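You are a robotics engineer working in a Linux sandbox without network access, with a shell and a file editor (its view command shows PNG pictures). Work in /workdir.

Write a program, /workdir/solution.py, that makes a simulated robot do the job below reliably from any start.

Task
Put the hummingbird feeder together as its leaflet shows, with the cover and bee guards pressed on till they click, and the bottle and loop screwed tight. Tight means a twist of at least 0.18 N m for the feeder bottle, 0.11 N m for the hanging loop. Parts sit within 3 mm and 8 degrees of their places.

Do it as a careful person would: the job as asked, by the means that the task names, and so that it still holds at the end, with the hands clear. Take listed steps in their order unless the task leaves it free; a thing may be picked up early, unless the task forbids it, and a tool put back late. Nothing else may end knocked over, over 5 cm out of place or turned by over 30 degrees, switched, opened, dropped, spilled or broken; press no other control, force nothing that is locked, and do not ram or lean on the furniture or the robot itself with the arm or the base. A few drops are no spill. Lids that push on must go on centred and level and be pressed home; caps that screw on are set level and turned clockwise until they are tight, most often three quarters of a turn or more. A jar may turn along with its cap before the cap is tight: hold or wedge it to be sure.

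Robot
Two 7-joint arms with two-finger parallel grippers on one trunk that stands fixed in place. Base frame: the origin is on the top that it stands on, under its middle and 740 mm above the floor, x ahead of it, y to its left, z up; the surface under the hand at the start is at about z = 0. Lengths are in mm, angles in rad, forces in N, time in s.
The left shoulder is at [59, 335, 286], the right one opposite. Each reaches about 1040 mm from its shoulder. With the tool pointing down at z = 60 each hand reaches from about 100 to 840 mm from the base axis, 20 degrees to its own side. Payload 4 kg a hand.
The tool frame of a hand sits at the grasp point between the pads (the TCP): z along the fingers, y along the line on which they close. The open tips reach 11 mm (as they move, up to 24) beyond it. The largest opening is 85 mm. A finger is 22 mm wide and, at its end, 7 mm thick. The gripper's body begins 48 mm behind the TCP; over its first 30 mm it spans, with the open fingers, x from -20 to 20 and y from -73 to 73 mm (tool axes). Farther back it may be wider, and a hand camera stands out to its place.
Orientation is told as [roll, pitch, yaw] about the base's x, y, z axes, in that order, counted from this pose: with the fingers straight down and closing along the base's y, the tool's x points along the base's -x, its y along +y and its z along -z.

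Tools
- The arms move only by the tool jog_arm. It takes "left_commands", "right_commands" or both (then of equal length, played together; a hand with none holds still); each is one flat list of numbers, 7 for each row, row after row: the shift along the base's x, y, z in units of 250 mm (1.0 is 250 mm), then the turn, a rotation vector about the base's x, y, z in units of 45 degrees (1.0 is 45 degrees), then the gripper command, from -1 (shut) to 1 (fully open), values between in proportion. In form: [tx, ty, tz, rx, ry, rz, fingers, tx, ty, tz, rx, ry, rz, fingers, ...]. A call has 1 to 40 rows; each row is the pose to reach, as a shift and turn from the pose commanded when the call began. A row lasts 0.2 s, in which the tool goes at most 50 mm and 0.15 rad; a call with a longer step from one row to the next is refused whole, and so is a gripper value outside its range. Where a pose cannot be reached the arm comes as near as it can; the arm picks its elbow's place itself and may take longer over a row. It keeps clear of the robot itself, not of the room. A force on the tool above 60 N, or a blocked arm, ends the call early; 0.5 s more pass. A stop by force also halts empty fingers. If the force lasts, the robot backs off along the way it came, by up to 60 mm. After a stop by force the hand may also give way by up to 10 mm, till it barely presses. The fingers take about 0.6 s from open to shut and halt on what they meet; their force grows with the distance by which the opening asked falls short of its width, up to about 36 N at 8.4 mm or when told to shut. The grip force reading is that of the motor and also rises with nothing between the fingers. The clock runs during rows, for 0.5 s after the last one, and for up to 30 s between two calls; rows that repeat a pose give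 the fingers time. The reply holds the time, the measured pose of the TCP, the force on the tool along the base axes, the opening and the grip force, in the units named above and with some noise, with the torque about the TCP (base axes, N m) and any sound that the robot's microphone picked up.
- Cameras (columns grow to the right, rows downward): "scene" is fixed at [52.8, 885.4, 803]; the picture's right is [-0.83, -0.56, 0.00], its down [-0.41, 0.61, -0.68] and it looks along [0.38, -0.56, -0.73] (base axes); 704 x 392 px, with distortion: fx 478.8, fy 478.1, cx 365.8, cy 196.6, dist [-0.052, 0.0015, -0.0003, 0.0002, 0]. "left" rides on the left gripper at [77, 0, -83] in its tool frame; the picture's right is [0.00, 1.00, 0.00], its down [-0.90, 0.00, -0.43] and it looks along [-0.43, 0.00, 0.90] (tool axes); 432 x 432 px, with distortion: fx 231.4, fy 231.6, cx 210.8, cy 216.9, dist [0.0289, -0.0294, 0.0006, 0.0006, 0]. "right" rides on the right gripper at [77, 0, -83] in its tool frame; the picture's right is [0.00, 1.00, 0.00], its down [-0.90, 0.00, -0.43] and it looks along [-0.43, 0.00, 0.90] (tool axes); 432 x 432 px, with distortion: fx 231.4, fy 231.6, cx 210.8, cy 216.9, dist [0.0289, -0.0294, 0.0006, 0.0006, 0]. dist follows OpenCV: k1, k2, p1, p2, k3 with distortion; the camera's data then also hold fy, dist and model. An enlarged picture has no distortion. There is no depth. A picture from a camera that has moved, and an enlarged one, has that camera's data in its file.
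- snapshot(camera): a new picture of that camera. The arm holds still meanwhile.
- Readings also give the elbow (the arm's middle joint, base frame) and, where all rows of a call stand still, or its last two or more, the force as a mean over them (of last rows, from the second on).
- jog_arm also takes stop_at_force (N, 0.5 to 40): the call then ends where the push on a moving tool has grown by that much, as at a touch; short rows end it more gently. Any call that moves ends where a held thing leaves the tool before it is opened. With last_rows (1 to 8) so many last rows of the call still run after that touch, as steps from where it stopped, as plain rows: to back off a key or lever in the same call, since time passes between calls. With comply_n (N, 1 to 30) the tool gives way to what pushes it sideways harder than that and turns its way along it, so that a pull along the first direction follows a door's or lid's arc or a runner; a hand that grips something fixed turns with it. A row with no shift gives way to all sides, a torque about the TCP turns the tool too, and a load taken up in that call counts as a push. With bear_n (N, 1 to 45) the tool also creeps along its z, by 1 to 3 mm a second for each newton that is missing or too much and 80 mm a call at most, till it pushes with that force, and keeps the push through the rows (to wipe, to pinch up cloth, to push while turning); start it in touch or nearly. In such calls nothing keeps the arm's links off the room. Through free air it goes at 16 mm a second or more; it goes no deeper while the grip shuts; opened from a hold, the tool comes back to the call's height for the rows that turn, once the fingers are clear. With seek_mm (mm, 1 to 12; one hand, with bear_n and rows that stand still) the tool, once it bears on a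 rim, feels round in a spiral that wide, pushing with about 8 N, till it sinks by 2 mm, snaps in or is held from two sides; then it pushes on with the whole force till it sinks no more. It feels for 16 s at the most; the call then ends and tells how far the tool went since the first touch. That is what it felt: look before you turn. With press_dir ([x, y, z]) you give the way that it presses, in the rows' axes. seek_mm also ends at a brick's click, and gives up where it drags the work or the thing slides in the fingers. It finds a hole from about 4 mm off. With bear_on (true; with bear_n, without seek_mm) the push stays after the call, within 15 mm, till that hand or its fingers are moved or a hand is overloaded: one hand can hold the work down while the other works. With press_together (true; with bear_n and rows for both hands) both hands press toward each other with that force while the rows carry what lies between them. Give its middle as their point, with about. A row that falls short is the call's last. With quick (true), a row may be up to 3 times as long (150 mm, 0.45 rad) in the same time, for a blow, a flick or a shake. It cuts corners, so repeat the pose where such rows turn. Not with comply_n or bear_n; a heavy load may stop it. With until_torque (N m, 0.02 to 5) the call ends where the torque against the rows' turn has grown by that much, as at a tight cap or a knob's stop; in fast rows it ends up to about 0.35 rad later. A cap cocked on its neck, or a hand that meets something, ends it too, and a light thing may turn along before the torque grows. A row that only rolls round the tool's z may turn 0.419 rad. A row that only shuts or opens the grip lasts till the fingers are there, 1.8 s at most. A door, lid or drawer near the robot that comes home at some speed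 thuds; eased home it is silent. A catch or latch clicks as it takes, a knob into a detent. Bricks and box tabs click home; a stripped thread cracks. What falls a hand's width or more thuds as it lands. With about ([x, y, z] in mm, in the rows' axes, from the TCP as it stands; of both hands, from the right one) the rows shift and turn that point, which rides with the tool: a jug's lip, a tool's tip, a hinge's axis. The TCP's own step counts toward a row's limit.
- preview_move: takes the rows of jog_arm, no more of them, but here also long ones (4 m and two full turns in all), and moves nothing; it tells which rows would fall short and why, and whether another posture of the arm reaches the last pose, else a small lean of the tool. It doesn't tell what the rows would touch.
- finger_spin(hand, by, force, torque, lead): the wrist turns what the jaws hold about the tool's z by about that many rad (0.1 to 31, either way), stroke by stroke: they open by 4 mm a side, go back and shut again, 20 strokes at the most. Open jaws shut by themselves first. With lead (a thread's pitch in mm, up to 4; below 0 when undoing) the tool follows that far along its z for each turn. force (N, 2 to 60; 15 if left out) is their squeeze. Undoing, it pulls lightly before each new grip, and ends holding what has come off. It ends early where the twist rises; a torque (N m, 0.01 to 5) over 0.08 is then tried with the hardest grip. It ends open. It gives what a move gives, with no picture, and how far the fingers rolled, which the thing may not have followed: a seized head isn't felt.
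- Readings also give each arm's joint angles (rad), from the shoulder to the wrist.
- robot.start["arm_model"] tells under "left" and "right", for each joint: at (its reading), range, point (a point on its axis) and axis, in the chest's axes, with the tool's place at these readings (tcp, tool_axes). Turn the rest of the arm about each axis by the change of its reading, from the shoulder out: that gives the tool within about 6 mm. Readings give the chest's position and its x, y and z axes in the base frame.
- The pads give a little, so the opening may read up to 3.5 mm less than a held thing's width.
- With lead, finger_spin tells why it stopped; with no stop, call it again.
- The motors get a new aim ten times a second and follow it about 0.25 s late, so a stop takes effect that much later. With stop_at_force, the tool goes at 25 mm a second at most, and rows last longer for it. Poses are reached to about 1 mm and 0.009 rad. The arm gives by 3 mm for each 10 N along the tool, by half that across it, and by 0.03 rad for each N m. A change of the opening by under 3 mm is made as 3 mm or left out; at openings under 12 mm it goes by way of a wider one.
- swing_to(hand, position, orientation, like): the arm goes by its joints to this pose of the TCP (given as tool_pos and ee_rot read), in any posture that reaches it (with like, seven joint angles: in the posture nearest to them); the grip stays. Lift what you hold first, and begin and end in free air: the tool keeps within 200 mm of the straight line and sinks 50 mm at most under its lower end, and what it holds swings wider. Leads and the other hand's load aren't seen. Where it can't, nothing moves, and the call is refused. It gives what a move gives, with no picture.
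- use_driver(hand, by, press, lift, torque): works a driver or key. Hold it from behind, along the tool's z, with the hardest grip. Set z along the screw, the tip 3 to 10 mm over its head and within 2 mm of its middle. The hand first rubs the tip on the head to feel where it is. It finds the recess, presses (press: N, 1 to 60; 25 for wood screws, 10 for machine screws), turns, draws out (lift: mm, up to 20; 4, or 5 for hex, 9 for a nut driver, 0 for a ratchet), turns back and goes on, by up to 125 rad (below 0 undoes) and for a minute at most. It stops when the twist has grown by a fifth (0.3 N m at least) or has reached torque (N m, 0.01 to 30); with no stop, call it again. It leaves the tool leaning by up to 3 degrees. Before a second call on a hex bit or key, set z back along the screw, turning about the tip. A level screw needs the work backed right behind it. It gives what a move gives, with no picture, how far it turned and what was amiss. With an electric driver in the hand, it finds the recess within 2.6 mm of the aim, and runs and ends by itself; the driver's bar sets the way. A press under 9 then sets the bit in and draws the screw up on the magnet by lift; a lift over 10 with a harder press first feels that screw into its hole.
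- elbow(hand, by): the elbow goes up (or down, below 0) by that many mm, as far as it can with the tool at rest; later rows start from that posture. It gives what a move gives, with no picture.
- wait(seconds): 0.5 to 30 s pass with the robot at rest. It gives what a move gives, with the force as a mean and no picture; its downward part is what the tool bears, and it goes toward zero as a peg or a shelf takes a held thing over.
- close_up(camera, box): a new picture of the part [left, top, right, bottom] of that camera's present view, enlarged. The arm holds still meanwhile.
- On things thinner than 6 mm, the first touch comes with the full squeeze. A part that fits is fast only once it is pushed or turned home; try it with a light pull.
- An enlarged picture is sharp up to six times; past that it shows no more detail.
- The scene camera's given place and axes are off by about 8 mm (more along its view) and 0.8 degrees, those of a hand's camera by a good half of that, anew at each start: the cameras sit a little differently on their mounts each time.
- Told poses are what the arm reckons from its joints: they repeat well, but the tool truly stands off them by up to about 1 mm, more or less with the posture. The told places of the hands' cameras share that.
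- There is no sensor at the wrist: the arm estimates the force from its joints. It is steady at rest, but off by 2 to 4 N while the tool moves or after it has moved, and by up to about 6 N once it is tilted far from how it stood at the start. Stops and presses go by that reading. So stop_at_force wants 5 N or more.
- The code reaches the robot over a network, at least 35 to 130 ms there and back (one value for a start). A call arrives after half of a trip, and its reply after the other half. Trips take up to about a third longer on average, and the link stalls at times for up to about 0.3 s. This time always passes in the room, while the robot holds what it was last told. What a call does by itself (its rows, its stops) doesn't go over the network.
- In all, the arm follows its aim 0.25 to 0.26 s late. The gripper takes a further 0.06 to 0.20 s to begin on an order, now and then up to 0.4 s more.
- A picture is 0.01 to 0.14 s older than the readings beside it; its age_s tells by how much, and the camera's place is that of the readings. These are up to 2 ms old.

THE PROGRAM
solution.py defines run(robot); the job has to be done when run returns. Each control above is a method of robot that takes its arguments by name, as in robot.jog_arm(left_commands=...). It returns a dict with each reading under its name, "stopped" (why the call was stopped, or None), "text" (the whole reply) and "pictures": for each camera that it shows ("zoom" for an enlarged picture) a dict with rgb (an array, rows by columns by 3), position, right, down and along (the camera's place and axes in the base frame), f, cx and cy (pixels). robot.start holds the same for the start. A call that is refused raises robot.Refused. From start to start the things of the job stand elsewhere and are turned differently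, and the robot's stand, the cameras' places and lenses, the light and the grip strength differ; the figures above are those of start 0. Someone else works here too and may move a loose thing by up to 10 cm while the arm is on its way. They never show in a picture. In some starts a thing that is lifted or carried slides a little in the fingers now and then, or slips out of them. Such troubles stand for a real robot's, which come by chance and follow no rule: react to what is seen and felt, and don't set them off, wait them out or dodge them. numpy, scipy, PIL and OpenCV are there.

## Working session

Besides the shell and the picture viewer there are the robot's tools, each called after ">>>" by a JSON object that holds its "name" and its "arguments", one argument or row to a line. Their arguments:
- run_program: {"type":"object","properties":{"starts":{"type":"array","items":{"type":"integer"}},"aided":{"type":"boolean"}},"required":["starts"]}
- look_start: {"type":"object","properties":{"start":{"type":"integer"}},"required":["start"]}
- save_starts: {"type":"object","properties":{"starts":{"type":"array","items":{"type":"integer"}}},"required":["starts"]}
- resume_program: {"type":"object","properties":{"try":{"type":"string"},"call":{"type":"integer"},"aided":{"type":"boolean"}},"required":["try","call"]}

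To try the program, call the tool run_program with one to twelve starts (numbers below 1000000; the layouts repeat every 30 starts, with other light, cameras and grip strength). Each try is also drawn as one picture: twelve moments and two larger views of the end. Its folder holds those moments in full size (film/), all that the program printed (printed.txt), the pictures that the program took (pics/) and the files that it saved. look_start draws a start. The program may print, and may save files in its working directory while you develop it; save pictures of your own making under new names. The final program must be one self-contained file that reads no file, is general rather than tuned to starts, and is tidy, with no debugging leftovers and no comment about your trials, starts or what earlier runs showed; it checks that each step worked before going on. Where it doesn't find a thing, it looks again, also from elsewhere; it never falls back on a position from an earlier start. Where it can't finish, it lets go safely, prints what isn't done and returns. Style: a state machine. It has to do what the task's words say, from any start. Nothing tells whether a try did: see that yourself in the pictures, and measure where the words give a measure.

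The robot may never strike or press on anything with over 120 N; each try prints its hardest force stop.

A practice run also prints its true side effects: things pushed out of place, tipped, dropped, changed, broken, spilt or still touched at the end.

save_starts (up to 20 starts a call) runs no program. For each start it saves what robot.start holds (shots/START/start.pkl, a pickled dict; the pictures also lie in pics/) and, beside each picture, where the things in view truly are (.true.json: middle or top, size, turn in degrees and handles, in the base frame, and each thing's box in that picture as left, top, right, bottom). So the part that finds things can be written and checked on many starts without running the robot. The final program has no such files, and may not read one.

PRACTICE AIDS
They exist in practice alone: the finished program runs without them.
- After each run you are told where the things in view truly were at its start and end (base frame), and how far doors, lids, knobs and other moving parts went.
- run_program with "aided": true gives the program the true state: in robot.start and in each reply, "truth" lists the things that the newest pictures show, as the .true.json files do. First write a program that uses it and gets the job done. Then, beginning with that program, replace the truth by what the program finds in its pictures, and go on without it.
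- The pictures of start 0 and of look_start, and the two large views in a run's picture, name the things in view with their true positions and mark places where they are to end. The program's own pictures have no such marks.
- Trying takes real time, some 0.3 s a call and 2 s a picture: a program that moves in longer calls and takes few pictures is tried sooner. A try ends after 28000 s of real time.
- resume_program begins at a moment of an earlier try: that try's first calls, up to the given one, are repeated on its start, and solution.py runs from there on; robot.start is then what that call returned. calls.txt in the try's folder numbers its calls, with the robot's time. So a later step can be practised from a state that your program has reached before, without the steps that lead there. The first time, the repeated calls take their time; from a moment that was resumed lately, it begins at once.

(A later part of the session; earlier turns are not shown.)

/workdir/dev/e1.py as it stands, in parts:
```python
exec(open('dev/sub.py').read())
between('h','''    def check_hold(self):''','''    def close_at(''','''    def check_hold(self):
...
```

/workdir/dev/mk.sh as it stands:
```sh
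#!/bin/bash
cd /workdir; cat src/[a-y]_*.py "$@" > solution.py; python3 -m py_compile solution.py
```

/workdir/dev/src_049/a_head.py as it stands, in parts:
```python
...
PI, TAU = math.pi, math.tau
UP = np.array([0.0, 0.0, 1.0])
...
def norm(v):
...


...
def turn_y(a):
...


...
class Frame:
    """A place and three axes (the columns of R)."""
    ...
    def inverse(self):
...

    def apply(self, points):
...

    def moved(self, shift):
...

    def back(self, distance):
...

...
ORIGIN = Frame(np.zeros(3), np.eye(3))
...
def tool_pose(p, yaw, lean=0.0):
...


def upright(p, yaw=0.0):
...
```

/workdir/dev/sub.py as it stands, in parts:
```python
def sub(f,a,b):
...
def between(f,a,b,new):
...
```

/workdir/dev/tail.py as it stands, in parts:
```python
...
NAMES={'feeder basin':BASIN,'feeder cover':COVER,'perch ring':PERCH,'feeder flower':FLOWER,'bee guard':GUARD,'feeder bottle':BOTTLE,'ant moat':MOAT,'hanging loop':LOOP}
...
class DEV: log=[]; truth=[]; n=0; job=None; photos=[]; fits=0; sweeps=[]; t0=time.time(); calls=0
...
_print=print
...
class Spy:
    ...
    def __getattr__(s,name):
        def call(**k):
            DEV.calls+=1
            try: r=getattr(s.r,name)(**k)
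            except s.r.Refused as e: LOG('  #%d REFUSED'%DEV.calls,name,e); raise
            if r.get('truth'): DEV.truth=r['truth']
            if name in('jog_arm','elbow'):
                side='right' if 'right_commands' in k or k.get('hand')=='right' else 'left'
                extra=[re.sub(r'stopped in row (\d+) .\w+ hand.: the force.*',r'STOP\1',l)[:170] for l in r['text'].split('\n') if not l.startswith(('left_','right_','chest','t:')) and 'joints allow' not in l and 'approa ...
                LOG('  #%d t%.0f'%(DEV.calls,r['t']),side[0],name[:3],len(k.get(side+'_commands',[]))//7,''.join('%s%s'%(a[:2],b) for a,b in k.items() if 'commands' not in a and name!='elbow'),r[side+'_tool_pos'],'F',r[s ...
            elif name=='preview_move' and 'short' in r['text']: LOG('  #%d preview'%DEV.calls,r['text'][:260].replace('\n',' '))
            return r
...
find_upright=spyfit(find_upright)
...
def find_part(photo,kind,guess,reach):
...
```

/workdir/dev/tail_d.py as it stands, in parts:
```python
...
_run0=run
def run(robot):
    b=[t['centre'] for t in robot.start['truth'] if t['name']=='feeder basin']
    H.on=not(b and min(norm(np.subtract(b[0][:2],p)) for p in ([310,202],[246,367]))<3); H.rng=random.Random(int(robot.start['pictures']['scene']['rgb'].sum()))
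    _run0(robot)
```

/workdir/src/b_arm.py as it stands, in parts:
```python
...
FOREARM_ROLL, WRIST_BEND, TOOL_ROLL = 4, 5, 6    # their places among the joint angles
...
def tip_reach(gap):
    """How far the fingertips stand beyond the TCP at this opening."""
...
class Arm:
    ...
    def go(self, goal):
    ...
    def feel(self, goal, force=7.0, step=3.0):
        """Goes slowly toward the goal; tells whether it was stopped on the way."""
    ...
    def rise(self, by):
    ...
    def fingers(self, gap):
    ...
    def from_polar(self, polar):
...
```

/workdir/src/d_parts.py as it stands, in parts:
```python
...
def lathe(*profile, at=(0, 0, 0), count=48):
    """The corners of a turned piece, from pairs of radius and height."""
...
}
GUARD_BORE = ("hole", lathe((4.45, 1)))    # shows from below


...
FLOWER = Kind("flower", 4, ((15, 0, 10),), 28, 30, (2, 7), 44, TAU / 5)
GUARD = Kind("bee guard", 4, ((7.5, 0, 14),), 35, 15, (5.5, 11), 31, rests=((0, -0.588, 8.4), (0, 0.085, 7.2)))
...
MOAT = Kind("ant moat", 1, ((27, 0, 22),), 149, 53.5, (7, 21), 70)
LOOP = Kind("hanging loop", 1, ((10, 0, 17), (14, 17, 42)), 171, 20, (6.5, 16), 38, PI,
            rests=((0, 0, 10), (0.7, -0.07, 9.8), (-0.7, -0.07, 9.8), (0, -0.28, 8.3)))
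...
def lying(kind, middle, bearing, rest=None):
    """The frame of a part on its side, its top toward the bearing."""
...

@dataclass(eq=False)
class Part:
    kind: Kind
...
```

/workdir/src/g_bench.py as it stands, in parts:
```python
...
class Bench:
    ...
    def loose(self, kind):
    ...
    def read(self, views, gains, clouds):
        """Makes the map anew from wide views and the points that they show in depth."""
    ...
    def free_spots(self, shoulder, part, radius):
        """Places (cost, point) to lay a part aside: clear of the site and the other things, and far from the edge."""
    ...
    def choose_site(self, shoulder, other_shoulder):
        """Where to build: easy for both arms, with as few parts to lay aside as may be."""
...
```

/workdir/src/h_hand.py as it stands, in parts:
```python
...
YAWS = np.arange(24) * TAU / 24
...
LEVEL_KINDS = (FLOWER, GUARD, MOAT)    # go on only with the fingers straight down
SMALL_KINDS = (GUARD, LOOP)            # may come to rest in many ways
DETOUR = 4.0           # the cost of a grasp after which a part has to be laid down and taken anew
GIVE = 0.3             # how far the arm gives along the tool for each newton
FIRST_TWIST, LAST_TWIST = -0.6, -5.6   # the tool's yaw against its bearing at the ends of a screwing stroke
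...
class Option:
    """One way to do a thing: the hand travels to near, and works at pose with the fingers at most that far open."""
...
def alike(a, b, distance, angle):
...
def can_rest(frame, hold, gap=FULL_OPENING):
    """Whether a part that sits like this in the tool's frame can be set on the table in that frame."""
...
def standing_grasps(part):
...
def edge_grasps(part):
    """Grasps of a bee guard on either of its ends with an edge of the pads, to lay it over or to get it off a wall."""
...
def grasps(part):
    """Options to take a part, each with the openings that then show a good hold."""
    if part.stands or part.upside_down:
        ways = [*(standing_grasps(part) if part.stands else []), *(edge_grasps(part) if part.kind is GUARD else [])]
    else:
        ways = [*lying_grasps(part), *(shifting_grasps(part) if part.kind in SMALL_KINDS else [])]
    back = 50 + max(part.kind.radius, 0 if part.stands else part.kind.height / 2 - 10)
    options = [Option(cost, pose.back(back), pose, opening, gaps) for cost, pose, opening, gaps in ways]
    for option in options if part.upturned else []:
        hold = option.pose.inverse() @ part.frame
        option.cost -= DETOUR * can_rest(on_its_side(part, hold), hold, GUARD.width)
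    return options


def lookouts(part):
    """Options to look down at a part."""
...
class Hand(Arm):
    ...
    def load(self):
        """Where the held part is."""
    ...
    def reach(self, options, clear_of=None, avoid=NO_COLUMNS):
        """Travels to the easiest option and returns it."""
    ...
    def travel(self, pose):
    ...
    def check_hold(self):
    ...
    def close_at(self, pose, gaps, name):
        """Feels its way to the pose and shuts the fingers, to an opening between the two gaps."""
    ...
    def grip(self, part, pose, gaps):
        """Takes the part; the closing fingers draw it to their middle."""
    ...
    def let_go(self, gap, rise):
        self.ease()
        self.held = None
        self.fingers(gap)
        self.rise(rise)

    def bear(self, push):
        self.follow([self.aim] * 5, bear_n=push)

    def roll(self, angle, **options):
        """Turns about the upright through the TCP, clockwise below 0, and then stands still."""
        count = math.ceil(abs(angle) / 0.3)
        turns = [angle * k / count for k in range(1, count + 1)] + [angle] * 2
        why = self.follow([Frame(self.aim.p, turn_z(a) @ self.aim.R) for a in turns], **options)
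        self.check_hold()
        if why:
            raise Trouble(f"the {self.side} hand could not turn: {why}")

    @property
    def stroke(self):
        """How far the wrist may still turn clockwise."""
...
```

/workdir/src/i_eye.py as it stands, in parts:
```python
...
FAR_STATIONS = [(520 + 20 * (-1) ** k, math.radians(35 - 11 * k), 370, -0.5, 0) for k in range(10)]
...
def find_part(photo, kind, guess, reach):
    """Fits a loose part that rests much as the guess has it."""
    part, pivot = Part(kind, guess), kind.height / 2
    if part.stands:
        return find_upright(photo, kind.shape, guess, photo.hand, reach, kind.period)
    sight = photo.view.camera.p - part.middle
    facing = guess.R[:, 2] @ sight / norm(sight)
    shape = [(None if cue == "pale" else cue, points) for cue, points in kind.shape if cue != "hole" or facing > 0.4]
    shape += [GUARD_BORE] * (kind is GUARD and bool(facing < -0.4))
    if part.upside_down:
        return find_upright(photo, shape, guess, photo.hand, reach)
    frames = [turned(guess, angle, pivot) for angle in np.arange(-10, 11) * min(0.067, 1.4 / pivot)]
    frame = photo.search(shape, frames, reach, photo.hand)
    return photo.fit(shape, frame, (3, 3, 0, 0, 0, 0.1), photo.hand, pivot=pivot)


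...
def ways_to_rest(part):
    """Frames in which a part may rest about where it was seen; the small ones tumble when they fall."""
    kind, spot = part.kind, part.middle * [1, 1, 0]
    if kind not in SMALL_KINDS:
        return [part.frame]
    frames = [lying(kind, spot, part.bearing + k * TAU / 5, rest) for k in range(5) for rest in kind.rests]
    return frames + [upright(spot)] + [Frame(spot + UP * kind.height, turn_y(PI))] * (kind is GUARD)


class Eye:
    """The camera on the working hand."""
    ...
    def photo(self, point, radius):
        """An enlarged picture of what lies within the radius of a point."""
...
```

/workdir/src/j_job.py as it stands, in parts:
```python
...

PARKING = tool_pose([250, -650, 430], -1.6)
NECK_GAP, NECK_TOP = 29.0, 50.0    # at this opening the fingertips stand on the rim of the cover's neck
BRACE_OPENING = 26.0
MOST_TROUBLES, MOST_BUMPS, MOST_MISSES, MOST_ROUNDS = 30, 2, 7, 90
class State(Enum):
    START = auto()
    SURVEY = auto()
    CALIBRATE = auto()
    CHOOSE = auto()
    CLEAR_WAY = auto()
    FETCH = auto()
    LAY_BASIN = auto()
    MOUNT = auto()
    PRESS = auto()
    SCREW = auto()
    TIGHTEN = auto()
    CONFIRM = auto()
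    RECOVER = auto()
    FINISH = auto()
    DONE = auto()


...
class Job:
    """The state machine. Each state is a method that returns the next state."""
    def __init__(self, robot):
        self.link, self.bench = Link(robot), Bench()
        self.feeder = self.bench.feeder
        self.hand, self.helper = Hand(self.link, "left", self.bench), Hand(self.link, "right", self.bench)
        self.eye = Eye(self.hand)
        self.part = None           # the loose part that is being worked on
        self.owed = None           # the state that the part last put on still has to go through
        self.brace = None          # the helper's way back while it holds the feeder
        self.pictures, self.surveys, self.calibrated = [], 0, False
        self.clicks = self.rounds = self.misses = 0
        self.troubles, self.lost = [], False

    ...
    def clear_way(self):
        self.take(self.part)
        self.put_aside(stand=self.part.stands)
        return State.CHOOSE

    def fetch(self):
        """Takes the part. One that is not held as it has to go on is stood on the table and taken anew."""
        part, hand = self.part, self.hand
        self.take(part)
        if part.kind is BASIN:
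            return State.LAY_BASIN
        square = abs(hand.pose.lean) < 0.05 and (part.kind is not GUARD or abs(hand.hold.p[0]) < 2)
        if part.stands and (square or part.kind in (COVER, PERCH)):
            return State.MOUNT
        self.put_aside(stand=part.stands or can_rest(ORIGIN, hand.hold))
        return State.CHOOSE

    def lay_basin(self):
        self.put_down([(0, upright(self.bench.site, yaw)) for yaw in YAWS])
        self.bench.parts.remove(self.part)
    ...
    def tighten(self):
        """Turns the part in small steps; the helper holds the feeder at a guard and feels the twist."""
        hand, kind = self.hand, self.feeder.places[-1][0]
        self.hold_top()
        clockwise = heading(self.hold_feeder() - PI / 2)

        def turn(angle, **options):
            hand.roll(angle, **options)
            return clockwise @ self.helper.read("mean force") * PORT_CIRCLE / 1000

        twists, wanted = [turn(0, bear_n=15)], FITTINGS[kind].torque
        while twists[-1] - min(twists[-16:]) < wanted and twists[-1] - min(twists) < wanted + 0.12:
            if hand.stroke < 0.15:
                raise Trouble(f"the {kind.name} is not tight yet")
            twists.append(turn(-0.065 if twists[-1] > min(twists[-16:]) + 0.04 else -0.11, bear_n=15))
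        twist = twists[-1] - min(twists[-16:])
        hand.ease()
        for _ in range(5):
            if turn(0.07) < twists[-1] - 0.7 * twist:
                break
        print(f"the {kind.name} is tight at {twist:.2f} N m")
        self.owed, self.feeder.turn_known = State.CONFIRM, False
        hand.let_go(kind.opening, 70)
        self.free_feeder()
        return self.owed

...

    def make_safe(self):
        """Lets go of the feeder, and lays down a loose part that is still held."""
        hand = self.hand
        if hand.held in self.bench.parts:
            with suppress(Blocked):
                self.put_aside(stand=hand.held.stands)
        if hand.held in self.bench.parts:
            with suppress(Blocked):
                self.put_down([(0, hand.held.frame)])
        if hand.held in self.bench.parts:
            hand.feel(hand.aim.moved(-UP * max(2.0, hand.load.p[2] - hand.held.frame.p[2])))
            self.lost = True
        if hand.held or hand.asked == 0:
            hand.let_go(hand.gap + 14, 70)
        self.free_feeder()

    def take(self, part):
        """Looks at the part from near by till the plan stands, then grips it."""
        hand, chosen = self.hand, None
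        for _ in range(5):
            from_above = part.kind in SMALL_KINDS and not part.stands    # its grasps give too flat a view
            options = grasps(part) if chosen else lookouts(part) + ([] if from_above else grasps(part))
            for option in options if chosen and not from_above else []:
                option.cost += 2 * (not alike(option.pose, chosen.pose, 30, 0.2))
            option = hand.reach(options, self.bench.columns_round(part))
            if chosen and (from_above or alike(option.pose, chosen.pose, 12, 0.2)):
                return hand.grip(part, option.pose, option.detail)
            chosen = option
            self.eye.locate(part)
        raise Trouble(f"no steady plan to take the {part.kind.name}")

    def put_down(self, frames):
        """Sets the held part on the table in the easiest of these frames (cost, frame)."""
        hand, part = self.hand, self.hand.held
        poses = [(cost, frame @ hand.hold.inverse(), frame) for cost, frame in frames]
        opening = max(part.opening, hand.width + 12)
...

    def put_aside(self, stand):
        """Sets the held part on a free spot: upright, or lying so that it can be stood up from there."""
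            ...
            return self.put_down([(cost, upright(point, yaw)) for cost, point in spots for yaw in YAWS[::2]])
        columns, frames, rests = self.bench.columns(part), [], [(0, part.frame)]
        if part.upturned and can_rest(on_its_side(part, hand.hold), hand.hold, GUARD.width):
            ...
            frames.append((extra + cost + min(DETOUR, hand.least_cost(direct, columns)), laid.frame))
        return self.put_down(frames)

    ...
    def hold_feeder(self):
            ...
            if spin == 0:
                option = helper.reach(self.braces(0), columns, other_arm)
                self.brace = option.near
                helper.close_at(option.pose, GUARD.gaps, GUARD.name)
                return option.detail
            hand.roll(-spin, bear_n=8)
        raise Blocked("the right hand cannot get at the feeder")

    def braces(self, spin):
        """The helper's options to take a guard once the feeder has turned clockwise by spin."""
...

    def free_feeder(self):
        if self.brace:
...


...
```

View /workdir/dev/a.png

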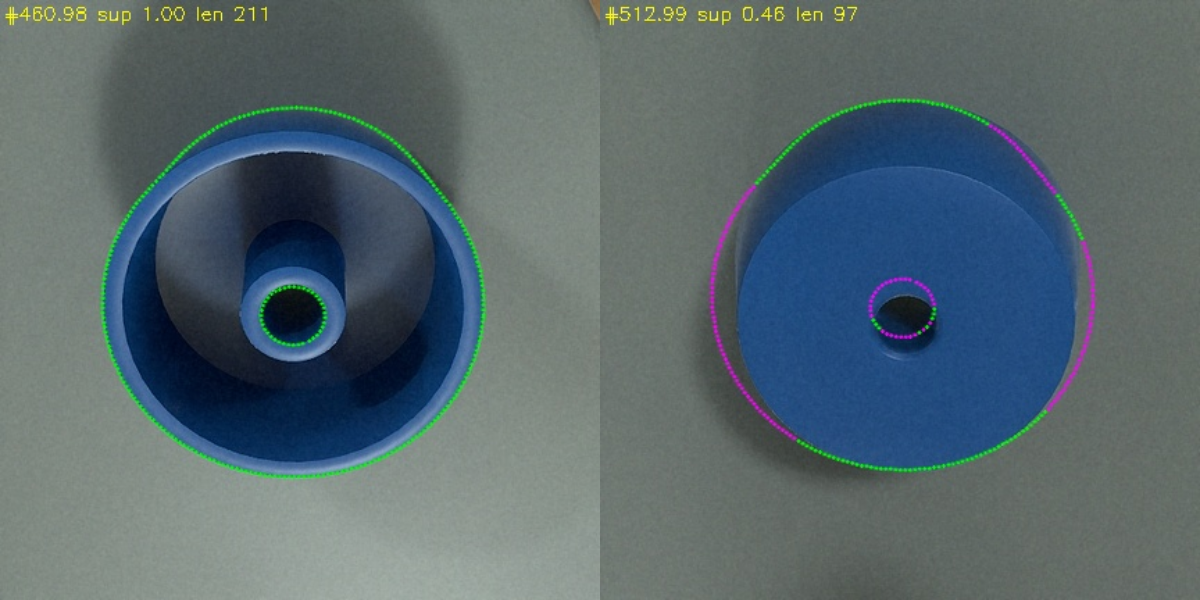

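```bash
cd /workdir && cp -r src dev/src_051 && cat dev/sub.py && cat dev/tail_d.py && python - <<'E'
exec(open('dev/sub.py').read())
# parts
sub('d','''GUARD_BORE = ("hole", lathe((4.45, 1)))    # shows from below
''','''BORES = {"flower": lathe((4.55, 0)), "bee guard": lathe((4.45, 1)), "ant moat": lathe((4.5, 0))}    # show from below
''')
sub('d','''@dataclass(eq=False)
class Part:''','''def head_down(kind, spot):
    return Frame(spot + UP * kind.height, turn_y(PI))


@dataclass(eq=False)
class Part:''')
# eye
sub('i','''    shape += [GUARD_BORE] * (kind is GUARD and bool(facing < -0.4))
    if part.upside_down:
        return find_upright(photo, shape, guess, photo.hand, reach)
''','''    shape += [("hole", BORES[kind.name])] if kind.name in BORES and facing < -0.4 else []
    if part.upside_down:
        return find_upright(photo, shape, guess, photo.hand, reach, kind.period)
''')
sub('i','''    if kind not in SMALL_KINDS:
        return [part.frame]
    frames = [lying(kind, spot, part.bearing + k * TAU / 5, rest) for k in range(5) for rest in kind.rests]
    return frames + [upright(spot)] + [Frame(spot + UP * kind.height, turn_y(PI))] * (kind is GUARD)
''','''    if kind not in SMALL_KINDS + FLAT_KINDS:
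        return [part.frame]
    frames = [lying(kind, spot, part.bearing + k * TAU / 5, rest) for k in range(5) for rest in kind.rests]
    return frames + [upright(spot)] + [head_down(kind, spot)] * (kind is not LOOP)
''')
# hand
sub('h','''SMALL_KINDS = (GUARD, LOOP)            # may come to rest in many ways
''','''SMALL_KINDS = (GUARD, LOOP)            # may come to rest in many ways
FLAT_KINDS = (FLOWER, MOAT)            # may come to rest on either face
''')
sub('h','''    if part.stands or part.upside_down:
        ways = [*(standing_grasps(part) if part.stands else []), *(edge_grasps(part) if part.kind is GUARD else [])]
    else:
''','''    if part.kind is GUARD and (part.stands or part.upside_down):
        ways = [*(standing_grasps(part) if part.stands else []), *edge_grasps(part)]
    elif part.stands or part.upside_down:
        ways = standing_grasps(part)
    else:
''')
sub('h','''        self.rise(rise)

    def bear(''','''        self.rise(rise)

    def put_down(self, frames):
        """Sets the held part on the table in the easiest of these frames (cost, frame)."""
        part = self.held
        poses = [(cost, frame @ self.hold.inverse(), frame) for cost, frame in frames]
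        opening = max(part.opening, self.width + 12)
        option = self.reach([Option(cost, pose.moved(UP * 50), pose.moved(UP * 3), opening, frame)
                             for cost, pose, frame in poses])
        self.go(option.pose.moved(UP * 19))
        self.feel(option.pose.moved(-UP * 7), 6, 2)
        self.check_hold()
        part.frame = Frame(np.r_[self.load.p[:2], option.detail.p[2]], option.detail.R)
        self.let_go(opening, 45)

    def bear(''')
# job
sub('j','''NECK_GAP, NECK_TOP''','''MEETING = tool_pose([400, 0, 340], PI / 2, PI / 2)    # where the working hand holds a part out to the helper
NECK_GAP, NECK_TOP''') if False else None
sub('j','''PARKING = tool_pose([250, -650, 430], -1.6)
''','''PARKING = tool_pose([250, -650, 430], -1.6)
MEETING = tool_pose([400, 0, 340], PI / 2, PI / 2)    # where the working hand holds a part out to the helper
''')
sub('j','''    FETCH = auto()
''','''    FETCH = auto()
    TURN_OVER = auto()
''')
sub('j','''        self.brace = None          # the helper's way back while it holds the feeder
''','''        self.help = None           # the option that the helper has come for, till it is parked again
''')
sub('j','''        self.take(self.part)
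        self.put_aside(stand=self.part.stands)
''','''        self.take(self.part)
        self.put_aside(self.hand, stand=self.part.stands)
''')
sub('j','''            return State.LAY_BASIN
        square''','''            return State.LAY_BASIN
        if part.kind in FLAT_KINDS and part.upside_down:
            return State.TURN_OVER
        square''')
sub('j','''        self.put_aside(stand=part.stands or can_rest(ORIGIN, hand.hold))
        return State.CHOOSE

    def lay_basin(self):
        self.put_down(''','''        self.put_aside(hand, stand=part.stands or can_rest(ORIGIN, hand.hold))
        return State.CHOOSE

    def turn_over(self):
        """Passes a part that lay upside down to the helper, which takes it by its top and stands it on the table."""
        hand, helper, kind = self.hand, self.helper, self.part.kind
        hand.travel(MEETING)
        passed = Part(kind, hand.load)
        _, across, up = passed.frame.R[:, 2]
        point = passed.frame.apply(UP * (kind.wall[0] + tip_reach(kind.width)))
        facing = tool_pose(point, -PI / 2, math.atan2(-across, up))
        self.help = helper.reach([Option(0, facing.back(110), facing, kind.opening)])
        crossed = facing @ upright([0, 0, 0], math.copysign(PI / 2, -helper.read("joint angles")[TOOL_ROLL]))
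        helper.go(crossed.back(110))
        helper.grip(passed, crossed, kind.gaps)
        hand.held, helper.held = None, self.part
        self.part.frame = upright(point * [1, 1, 0])
        hand.fingers(kind.opening)
        hand.go(hand.aim.back(110))
        helper.go(facing)
        self.help.near = None
        hand.travel(hand.from_polar(FAR_STATIONS[0]))
        self.put_aside(helper, stand=True)
        self.park_helper()
        return State.CHOOSE

    def lay_basin(self):
        self.hand.put_down(''')
sub('j','''        hand.let_go(kind.opening, 70)
        self.free_feeder()
''','''        hand.let_go(kind.opening, 70)
        self.park_helper()
''')
between('j','    def make_safe(self):','    def take(self, part):','''    def make_safe(self):
        """Lays down a loose part that is still held, and lets go of the feeder."""
        self.lay_down(self.helper)
        self.park_helper()
        self.lay_down(self.hand)
        if self.hand.held or self.hand.asked == 0:
            self.hand.let_go(self.hand.gap + 14, 70)

    def lay_down(self, hand):
        """Sets a loose part that this hand holds aside, or else where it lay, or else right below."""
        if hand.held in self.bench.parts:
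            with suppress(Blocked):
                self.put_aside(hand, stand=hand.held.stands)
        if hand.held in self.bench.parts:
            with suppress(Blocked):
                hand.put_down([(0, hand.held.frame)])
        if hand.held in self.bench.parts:
            hand.feel(hand.aim.moved(-UP * max(2.0, hand.load.p[2] - hand.held.frame.p[2])))
            hand.let_go(hand.gap + 14, 70)
            self.lost = True

''')
between('j','    def put_down(self, frames):','        columns, frames, rests =','''    def put_aside(self, hand, stand):
        """Sets the part in this hand on a free spot: upright, or so that it can be stood up from there."""
        part, kind = hand.held, hand.held.kind
        on_end = stand or kind in FLAT_KINDS
        spots = self.bench.free_spots(self.hand.shoulder, part, kind.radius if on_end else kind.height / 2)
        if on_end:
            rest = ORIGIN if stand else head_down(kind, ORIGIN.p)
            return hand.put_down([(cost, upright(point, yaw) @ rest) for cost, point in spots for yaw in YAWS[::2]])
''')
sub('j','''        return self.put_down(frames)''','''        return hand.put_down(frames)''')
sub('j','''                option = helper.reach(self.braces(0), columns, other_arm)
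                self.brace = option.near
                helper.close_at(option.pose, GUARD.gaps, GUARD.name)
                return option.detail
''','''                self.help = helper.reach(self.braces(0), columns, other_arm)
                helper.close_at(self.help.pose, GUARD.gaps, GUARD.name)
                return self.help.detail
''')
between('j','    def free_feeder(self):','def run(robot):','''    def park_helper(self):
        errand, self.help = self.help, None
        if errand and errand.near:
            self.helper.fingers(errand.opening)
            self.helper.go(errand.near)
        if errand:
            self.helper.travel(PARKING)


''')
E
sed -i 's/self\.help\b/self.errand/g' src/j_job.py; sed -i 's/DEV.job.brace/DEV.job.errand/' dev/tail.py; grep -n "errand\|free_feeder\|put_down\|put_aside" src/*.py
```

```text
def sub(f,a,b):
    f=f if '/' in f else __import__('glob').glob('/workdir/src/%s_*.py'%f)[0]
    s=open(f).read(); assert s.count(a)==1,(f,a,s.count(a)); open(f,'w').write(s.replace(a,b))
def between(f,a,b,new):
    f=f if '/' in f else __import__('glob').glob('/workdir/src/%s_*.py'%f)[0]
    s=open(f).read(); assert s.count(a)==1,(f,a,s.count(a)); i=s.index(a); j=s.index(b,i) if b else len(s); open(f,'w').write(s[:i]+new+s[j:])


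# drop tests
import random
class H: on=True; drops=0; flips=0; rng=random.Random(1); most=7
def scene_truth(job):
    job.link.robot.snapshot(camera='scene'); return [t for t in DEV.truth if t['name']=='bee guard' and t['centre'][2]<15]
_mount=Job.mount
def mount(job):
    part,hand=job.part,job.hand
    if H.on and part.kind is GUARD and H.drops<H.most and (H.drops<2*job.feeder.count(GUARD)+2):
        H.drops+=1; r=H.rng
        spots=job.bench.free_spots(hand.shoulder,part,40) or job.bench.free_spots(hand.shoulder,part,20)
        z=r.uniform(40,110); lean=r.uniform(-0.8,0.8); dy=r.uniform(0,TAU)
        poses=[(c,tool_pose(p+UP*z,y+dy,lean)) for c,p in spots[::7] for y in YAWS[::6]]
        o=hand.reach([Option(c,p,p,31) for c,p in poses])
        hand.fingers(31); hand.fingers(0); hand.rise(80)
        T=scene_truth(job); others=[q.middle for q in job.bench.loose(GUARD) if q is not part]
        T=[t for t in T if all(norm(np.subtract(t['centre'],m))>6 for m in others)]
        _print('  DROP',H.drops,'z %.0f lean %.1f'%(z,lean),[(t['centre'],t['tilt']) for t in T]); LOG('DROP',T)
        if len(T)==1 and H.drops%3:
            hand.held=None; part.frame=upright([T[0]['centre'][0]+r.uniform(-3,3),T[0]['centre'][1]+r.uniform(-3,3),0]); hand.fingers(31)
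            return State.CHOOSE
        hand.check_hold()
    return _mount(job)
Job.mount=mount
_locate=Eye.locate
def locate(eye,part):
    _locate(eye,part)
    if part.kind is GUARD and not part.stands:
        c=[t for t in DEV.truth if t['name']=='bee guard']; t=min(c,key=lambda t:norm(np.subtract(t['centre'],part.middle)),default=None)
        _print('    seen #%d tilt %.0f true %s'%(DEV.calls,math.degrees(math.acos(np.clip(part.frame.R[2,2],-1,1))),t and t['tilt']))
        if H.on and not part.upturned and H.flips<2 and H.drops>2*H.flips+1:
            H.flips+=1; part.frame=turned(part.frame,PI,7); _print('    (direction faked)')
Eye.locate=locate
_choose=Job.choose
def choose(job):
    if H.on and job.feeder.count(GUARD)==4 and not job.owed: return State.FINISH
    return _choose(job)
Job.choose=choose
_run0=run
def run(robot):
    b=[t['centre'] for t in robot.start['truth'] if t['name']=='feeder basin']
    H.on=not(b and min(norm(np.subtract(b[0][:2],p)) for p in ([310,202],[246,367]))<3); H.rng=random.Random(int(robot.start['pictures']['scene']['rgb'].sum()))
    _run0(robot)
src/h_hand.py:270:    def put_down(self, frames):
src/j_job.py:53:        self.errand = None           # the option that the helper has come for, till it is parked again
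src/j_job.py:134:        self.put_aside(self.hand, stand=self.part.stands)
src/j_job.py:148:        self.put_aside(hand, stand=part.stands or can_rest(ORIGIN, hand.hold))
src/j_job.py:159:        self.errand = helper.reach([Option(0, facing.back(110), facing, kind.opening)])
src/j_job.py:168:        self.errand.near = None
src/j_job.py:170:        self.put_aside(helper, stand=True)
src/j_job.py:175:        self.hand.put_down([(0, upright(self.bench.site, yaw)) for yaw in YAWS])
src/j_job.py:315:                self.put_aside(hand, stand=hand.held.stands)
src/j_job.py:318:                hand.put_down([(0, hand.held.frame)])
src/j_job.py:339:    def put_aside(self, hand, stand):
src/j_job.py:346:            return hand.put_down([(cost, upright(point, yaw) @ rest) for cost, point in spots for yaw in YAWS[::2]])
src/j_job.py:356:        return hand.put_down(frames)
src/j_job.py:433:                self.errand = helper.reach(self.braces(0), columns, other_arm)
src/j_job.py:434:                helper.close_at(self.errand.pose, GUARD.gaps, GUARD.name)
src/j_job.py:435:                return self.errand.detail
src/j_job.py:449:        errand, self.errand = self.errand, None
src/j_job.py:450:        if errand and errand.near:
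src/j_job.py:451:            self.helper.fingers(errand.opening)
src/j_job.py:452:            self.helper.go(errand.near)
src/j_job.py:453:        if errand:
```

```bash
cd /workdir && python - <<'E'
exec(open('dev/sub.py').read())
sub('j','''        self.errand = None           # the option that the helper has come for, till it is parked again
''','''        self.errand = None         # the helper's option while it takes hold; it backs off the same way
''')
sub('j','''        self.errand.near = None
''','''        self.errand = None
''')
between('j','    def park_helper(self):','def run(robot):','''    def park_helper(self):
        helper, errand, self.errand = self.helper, self.errand, None
        if errand:
            helper.fingers(errand.opening)
            helper.go(errand.near)
        if not alike(helper.pose, PARKING, 50, 0.3):
            with suppress(Blocked):
                helper.travel(PARKING)


''')
sub('j','''        self.helper.travel(PARKING)
        return State.SURVEY''','''        self.park_helper()
        return State.SURVEY''')
E
cat > dev/tail_f.py <<'E'


# turn-over tests
class H: todo=None; lie=False; back=[]
_locate=Eye.locate
def locate(eye,part):
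    if part.kind in FLAT_KINDS:
        photo=eye.photo(part.middle,part.kind.radius+18)
        fits=[find_part(photo,part.kind,g,12) for g in ways_to_rest(part)]
        c=[t for t in DEV.truth if NAMES.get(t['name']) is part.kind]; t=min(c,key=lambda t:norm(np.subtract(t['centre'],part.middle)),default=None)
        _print('    #%d %s up/down support'%(DEV.calls,part.kind.name),['%.2f'%f.support for f in fits],'true tilt',t and t['tilt'],t and np.subtract(t['centre'],part.middle))
    _locate(eye,part)
    if H.lie and part.stands: part.frame=head_down(part.kind,part.frame.p)
Eye.locate=locate
_choose=Job.choose
def choose(job):
    b=job.bench
    if b.site is None: b.choose_site(job.hand.shoulder,job.helper.shoulder)
    if H.todo is None: H.todo=[b.loose(FLOWER)[0],b.loose(MOAT)[0]]
    H.lie=False
    if H.back:
        job.part=p=H.back.pop()
        for o in lookouts(p)[1::46][:3]:
            with suppress(Trouble): job.hand.reach([o]); job.eye.locate(p)
        p.frame=head_down(p.kind,p.middle*[1,1,0]) if p.kind is FLOWER else p.frame
        H.lie=p.kind is FLOWER
        job.take(p); H.lie=False
        if p.upside_down: job.turn_over(); job.hand.reach(lookouts(p)); job.eye.locate(p)
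        else: job.put_aside(job.hand,True)
        return State.CHOOSE
    if not H.todo: return State.FINISH
    job.part=H.todo.pop(0); H.back.append(job.part); H.lie=True
    job.take(job.part); H.lie=False
    return State.TURN_OVER
Job.choose=choose
E
dev/mk.sh dev/tail.py dev/tail_f.py
```

```text
(no output)
```

>>> {"name": "run_program", "arguments": {
  "starts": [3,8,12],
  "aided": true
}}

```text
start 3: the program ran to its end; ended at 467 s after 263 calls; force stops 0; side effects: none; picture: runs/052_start3/film.png
truly, at the start (base frame, mm): feeder basin middle [239.0, 306.0, 12.0], turned 95.0 degrees; perch ring middle [239.0, 146.0, 12.0], turned -90.0 degrees; feeder flower middle [362.0, 276.0, 5.0], turned 102.0 degrees; feeder flower middle [382.0, 341.0, 5.0], turned 155.0 degrees; feeder flower middle [359.0, 18.0, 5.0], turned -29.0 degrees; feeder flower middle [479.0, -33.0, 5.0], turned -90.0 degrees; ant moat middle [366.0, 175.0, 11.0], turned 127.0 degrees; feeder cover middle [162.0, 475.0, 17.0], turned 120.0 degrees; bee guard middle [301.0, 409.0, 7.0], turned 35.0 degrees; bee guard middle [410.0, 5.0, 7.0], turned 158.0 degrees; bee guard middle [447.0, 227.0, 7.0], turned -72.0 degrees; bee guard middle [417.0, 107.0, 7.0], turned 5.0 degrees; feeder bottle middle [376.0, 462.0, 28.0], turned -90.0 degrees; hanging loop middle [164.0, 11.0, 10.0], turned 117.0 degrees; feeder leaflet middle [585.0, 408.0, 133.0], turned -91.0 degrees; sealing ring middle [335.0, -70.0, 5.0], turned -90.0 degrees
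truly, at the end (base frame, mm): feeder basin middle [239.0, 306.0, 12.0], turned 95.0 degrees; perch ring middle [239.0, 146.0, 12.0], turned -90.0 degrees; feeder flower middle [244.0, 12.0, 5.0], turned 49.0 degrees; feeder flower middle [382.0, 341.0, 5.0], turned 155.0 degrees; feeder flower middle [359.0, 18.0, 5.0], turned -29.0 degrees; feeder flower middle [479.0, -33.0, 5.0], turned -90.0 degrees; ant moat middle [402.0, 172.0, 11.0], turned 98.0 degrees; feeder cover middle [162.0, 475.0, 17.0], turned 120.0 degrees; bee guard middle [301.0, 409.0, 7.0], turned 35.0 degrees; bee guard middle [410.0, 5.0, 7.0], turned 158.0 degrees; bee guard middle [447.0, 227.0, 7.0], turned -72.0 degrees; bee guard middle [417.0, 107.0, 7.0], turned 5.0 degrees; feeder bottle middle [376.0, 462.0, 28.0], turned -90.0 degrees; hanging loop middle [164.0, 11.0, 10.0], turned 117.0 degrees; feeder leaflet middle [585.0, 408.0, 133.0], turned -91.0 degrees; salad oil bottle middle [720.0, -20.0, 259.0], turned 170.0 degrees
truly, parts that move: spinner crank turns from 0 (shut) to 360 (open) degrees: 0 at the start, 0 to 0 on the way, 0 at the end
    #105 flower up/down support ['0.99', '0.90'] true tilt 0 [0. 2. 0.]
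[122 190s] turn_over: the fingers did not get a good hold of the flower
    #137 flower up/down support ['0.99', '0.00'] true tilt 0 [1.2 0.5 0. ]
    #141 flower up/down support ['1.00', '0.00'] true tilt 0 [0.1 0.  0. ]
    #145 flower up/down support ['0.99', '0.96'] true tilt 0 [ 0.5 -0.2  0. ]
    #149 flower up/down support ['0.99', '0.93'] true tilt 0 [ 0.4 -0.2  0. ]
    #183 flower up/down support ['0.67', '0.94'] true tilt 180 [-0.7 -2.3  0. ]
    #187 ant moat up/down support ['0.98', '0.44'] true tilt 0 [ 0. -1.  0.]
    #221 ant moat up/down support ['0.42', '0.91'] true tilt 180 [-1.2 -1.4  0. ]
    #225 ant moat up/down support ['0.50', '0.99'] true tilt 180 [1.  0.5 0. ]
    #229 ant moat up/down support ['0.52', '0.99'] true tilt 180 [1.3 0.4 0. ]
    #261 ant moat up/down support ['0.95', '0.45'] true tilt 0 [-2.3 -2.5  0. ]
[263 467s] not done: basin, cover, perch ring, flower, bee guard, bottle, ant moat, hanging loop

start 8: the program ran to its end; ended at 499 s after 265 calls; force stops 0; side effects: none; picture: runs/052_start8/film.png
truly, at the start (base frame, mm): feeder basin middle [252.0, 299.0, 12.0], turned -90.0 degrees; perch ring middle [164.0, 127.0, 12.0], turned -180.0 degrees; feeder flower middle [362.0, 41.0, 5.0], turned 81.0 degrees; feeder flower middle [188.0, 438.0, 5.0], turned 157.0 degrees; feeder flower middle [288.0, 135.0, 5.0], turned 42.0 degrees; feeder flower middle [496.0, 140.0, 5.0], turned 101.0 degrees; ant moat middle [375.0, 428.0, 11.0], turned -104.0 degrees; feeder cover middle [60.0, 451.0, 17.0], turned -88.0 degrees; bee guard middle [148.0, 356.0, 7.0], turned -96.0 degrees; bee guard middle [377.0, 122.0, 7.0], turned 167.0 degrees; bee guard middle [345.0, 86.0, 7.0], turned -70.0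 degrees; bee guard middle [282.0, 14.0, 7.0], turned 73.0 degrees; feeder bottle middle [394.0, 309.0, 28.0], turned -136.0 degrees; hanging loop middle [433.0, -13.0, 10.0], turned -98.0 degrees; sealing ring middle [335.0, -70.0, 5.0], turned -90.0 degrees; medium fountain tier middle [360.0, -170.0, 14.0], turned -90.0 degrees
truly, at the end (base frame, mm): feeder basin middle [252.0, 299.0, 12.0], turned -90.0 degrees; perch ring middle [164.0, 127.0, 12.0], turned -180.0 degrees; feeder flower middle [362.0, 41.0, 5.0], turned 81.0 degrees; feeder flower middle [188.0, 438.0, 5.0], turned 157.0 degrees; feeder flower middle [397.0, 184.0, 5.0], turned -89.0 degrees; feeder flower middle [496.0, 140.0, 5.0], turned 101.0 degrees; ant moat middle [308.0, 173.0, 11.0], turned 72.0 degrees; feeder cover middle [60.0, 451.0, 17.0], turned -88.0 degrees; bee guard middle [148.0, 356.0, 7.0], turned -96.0 degrees; bee guard middle [377.0, 122.0, 7.0], turned 167.0 degrees; bee guard middle [345.0, 86.0, 7.0], turned -70.0 degrees; bee guard middle [282.0, 14.0, 7.0], turned 73.0 degrees; feeder bottle middle [394.0, 309.0, 28.0], turned -136.0 degrees; hanging loop middle [433.0, -13.0, 10.0], turned -98.0 degrees; sealing ring middle [335.0, -70.0, 5.0], turned -90.0 degrees; feeder leaflet middle [584.0, 410.0, 133.0], turned -90.0 degrees
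truly, parts that move: spinner crank turns from 0 (shut) to 360 (open) degrees: 0 at the start, 0 to 0 on the way, 0 at the end
    #106 flower up/down support ['1.00', '0.93'] true tilt 0 [2. 1. 0.]
    #141 flower up/down support ['0.85', '0.00'] true tilt 180 [ 0.9 -1.4  0. ]
    #145 flower up/down support ['0.82', '1.00'] true tilt 180 [1.6 1.5 0. ]
    #149 flower up/down support ['0.73', '1.00'] true tilt 180 [-0.2  2.2  0. ]
    #181 flower up/down support ['0.99', '0.55'] true tilt 0 [-8.1 -6.6  0. ]
    #186 ant moat up/down support ['0.99', '0.53'] true tilt 0 [1. 2. 0.]
    #222 ant moat up/down support ['0.43', '0.94'] true tilt 180 [-0.1 -1.6  0. ]
    #226 ant moat up/down support ['0.46', '1.00'] true tilt 180 [0.6 0.3 0. ]
    #230 ant moat up/down support ['0.49', '0.98'] true tilt 180 [0.6 0.6 0. ]
    #263 ant moat up/down support ['0.96', '0.45'] true tilt 0 [-0.  -2.4  0. ]
[265 499s] not done: basin, cover, perch ring, flower, bee guard, bottle, ant moat, hanging loop

start 12: the program ran to its end; ended at 483 s after 265 calls; force stops 0; side effects: none; picture: runs/052_start12/film.png
truly, at the start (base frame, mm): feeder basin middle [310.0, 202.0, 12.0], turned -87.0 degrees; perch ring middle [160.0, 36.0, 12.0], turned -165.0 degrees; feeder flower middle [406.0, 123.0, 5.0], turned -4.0 degrees; feeder flower middle [376.0, 385.0, 5.0], turned -97.0 degrees; feeder flower middle [513.0, -93.0, 5.0], turned -163.0 degrees; feeder flower middle [130.0, 218.0, 5.0], turned 126.0 degrees; ant moat middle [314.0, 533.0, 11.0], turned -58.0 degrees; feeder cover middle [261.0, 399.0, 17.0], turned 12.0 degrees; bee guard middle [465.0, 273.0, 7.0], turned 95.0 degrees; bee guard middle [473.0, 211.0, 7.0], turned 113.0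 degrees; bee guard middle [347.0, 293.0, 7.0], turned -122.0 degrees; bee guard middle [505.0, 157.0, 7.0], turned 144.0 degrees; feeder bottle middle [440.0, 519.0, 28.0], turned -133.0 degrees; hanging loop middle [169.0, 283.0, 10.0], turned 90.0 degrees; sealing ring middle [385.0, -120.0, 5.0], turned -90.0 degrees; feeder leaflet middle [634.0, 360.0, 133.0], turned -90.0 degrees
truly, at the end (base frame, mm): feeder basin middle [310.0, 202.0, 12.0], turned -87.0 degrees; perch ring middle [160.0, 36.0, 12.0], turned -165.0 degrees; feeder flower middle [324.0, -17.0, 5.0], turned -161.0 degrees; feeder flower middle [376.0, 385.0, 5.0], turned -97.0 degrees; feeder flower middle [513.0, -93.0, 5.0], turned -163.0 degrees; feeder flower middle [130.0, 218.0, 5.0], turned 126.0 degrees; ant moat middle [516.0, -1.0, 11.0], turned -57.0 degrees; feeder cover middle [261.0, 399.0, 17.0], turned 12.0 degrees; bee guard middle [465.0, 273.0, 7.0], turned 95.0 degrees; bee guard middle [473.0, 211.0, 7.0], turned 113.0 degrees; bee guard middle [347.0, 293.0, 7.0], turned -122.0 degrees; bee guard middle [505.0, 157.0, 7.0], turned 144.0 degrees; feeder bottle middle [440.0, 519.0, 28.0], turned -133.0 degrees; hanging loop middle [169.0, 283.0, 10.0], turned 90.0 degrees; lettuce leaf middle [820.0, 35.0, 172.0], turned 5.0 degrees; sealing ring middle [385.0, -120.0, 5.0], turned -90.0 degrees
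truly, parts that move: spinner crank turns from 0 (shut) to 360 (open) degrees: 0 at the start, 0 to 0 on the way, 0 at the end
    #106 flower up/down support ['0.99', '1.00'] true tilt 0 [ 0. -1.  0.]
    #142 flower up/down support ['0.84', '0.00'] true tilt 180 [0.6 1.9 0. ]
    #146 flower up/down support ['0.82', '0.91'] true tilt 180 [-0.2  0.8  0. ]
    #150 flower up/down support ['0.77', '0.94'] true tilt 180 [-1.6  1.8  0. ]
    #183 flower up/down support ['0.99', '0.94'] true tilt 0 [-0.9  0.7  0. ]
    #187 ant moat up/down support ['1.00', '0.55'] true tilt 0 [0. 1. 0.]
    #221 ant moat up/down support ['0.43', '0.93'] true tilt 180 [-1.5  0.2  0. ]
    #225 ant moat up/down support ['0.45', '1.00'] true tilt 180 [ 0.2 -0.6  0. ]
    #229 ant moat up/down support ['0.47', '0.99'] true tilt 180 [ 0.3 -0.6  0. ]
    #263 ant moat up/down support ['0.97', '0.52'] true tilt 0 [0.2 0.7 0. ]
[265 483s] not done: basin, cover, perch ring, flower, bee guard, bottle, ant moat, hanging loop
```

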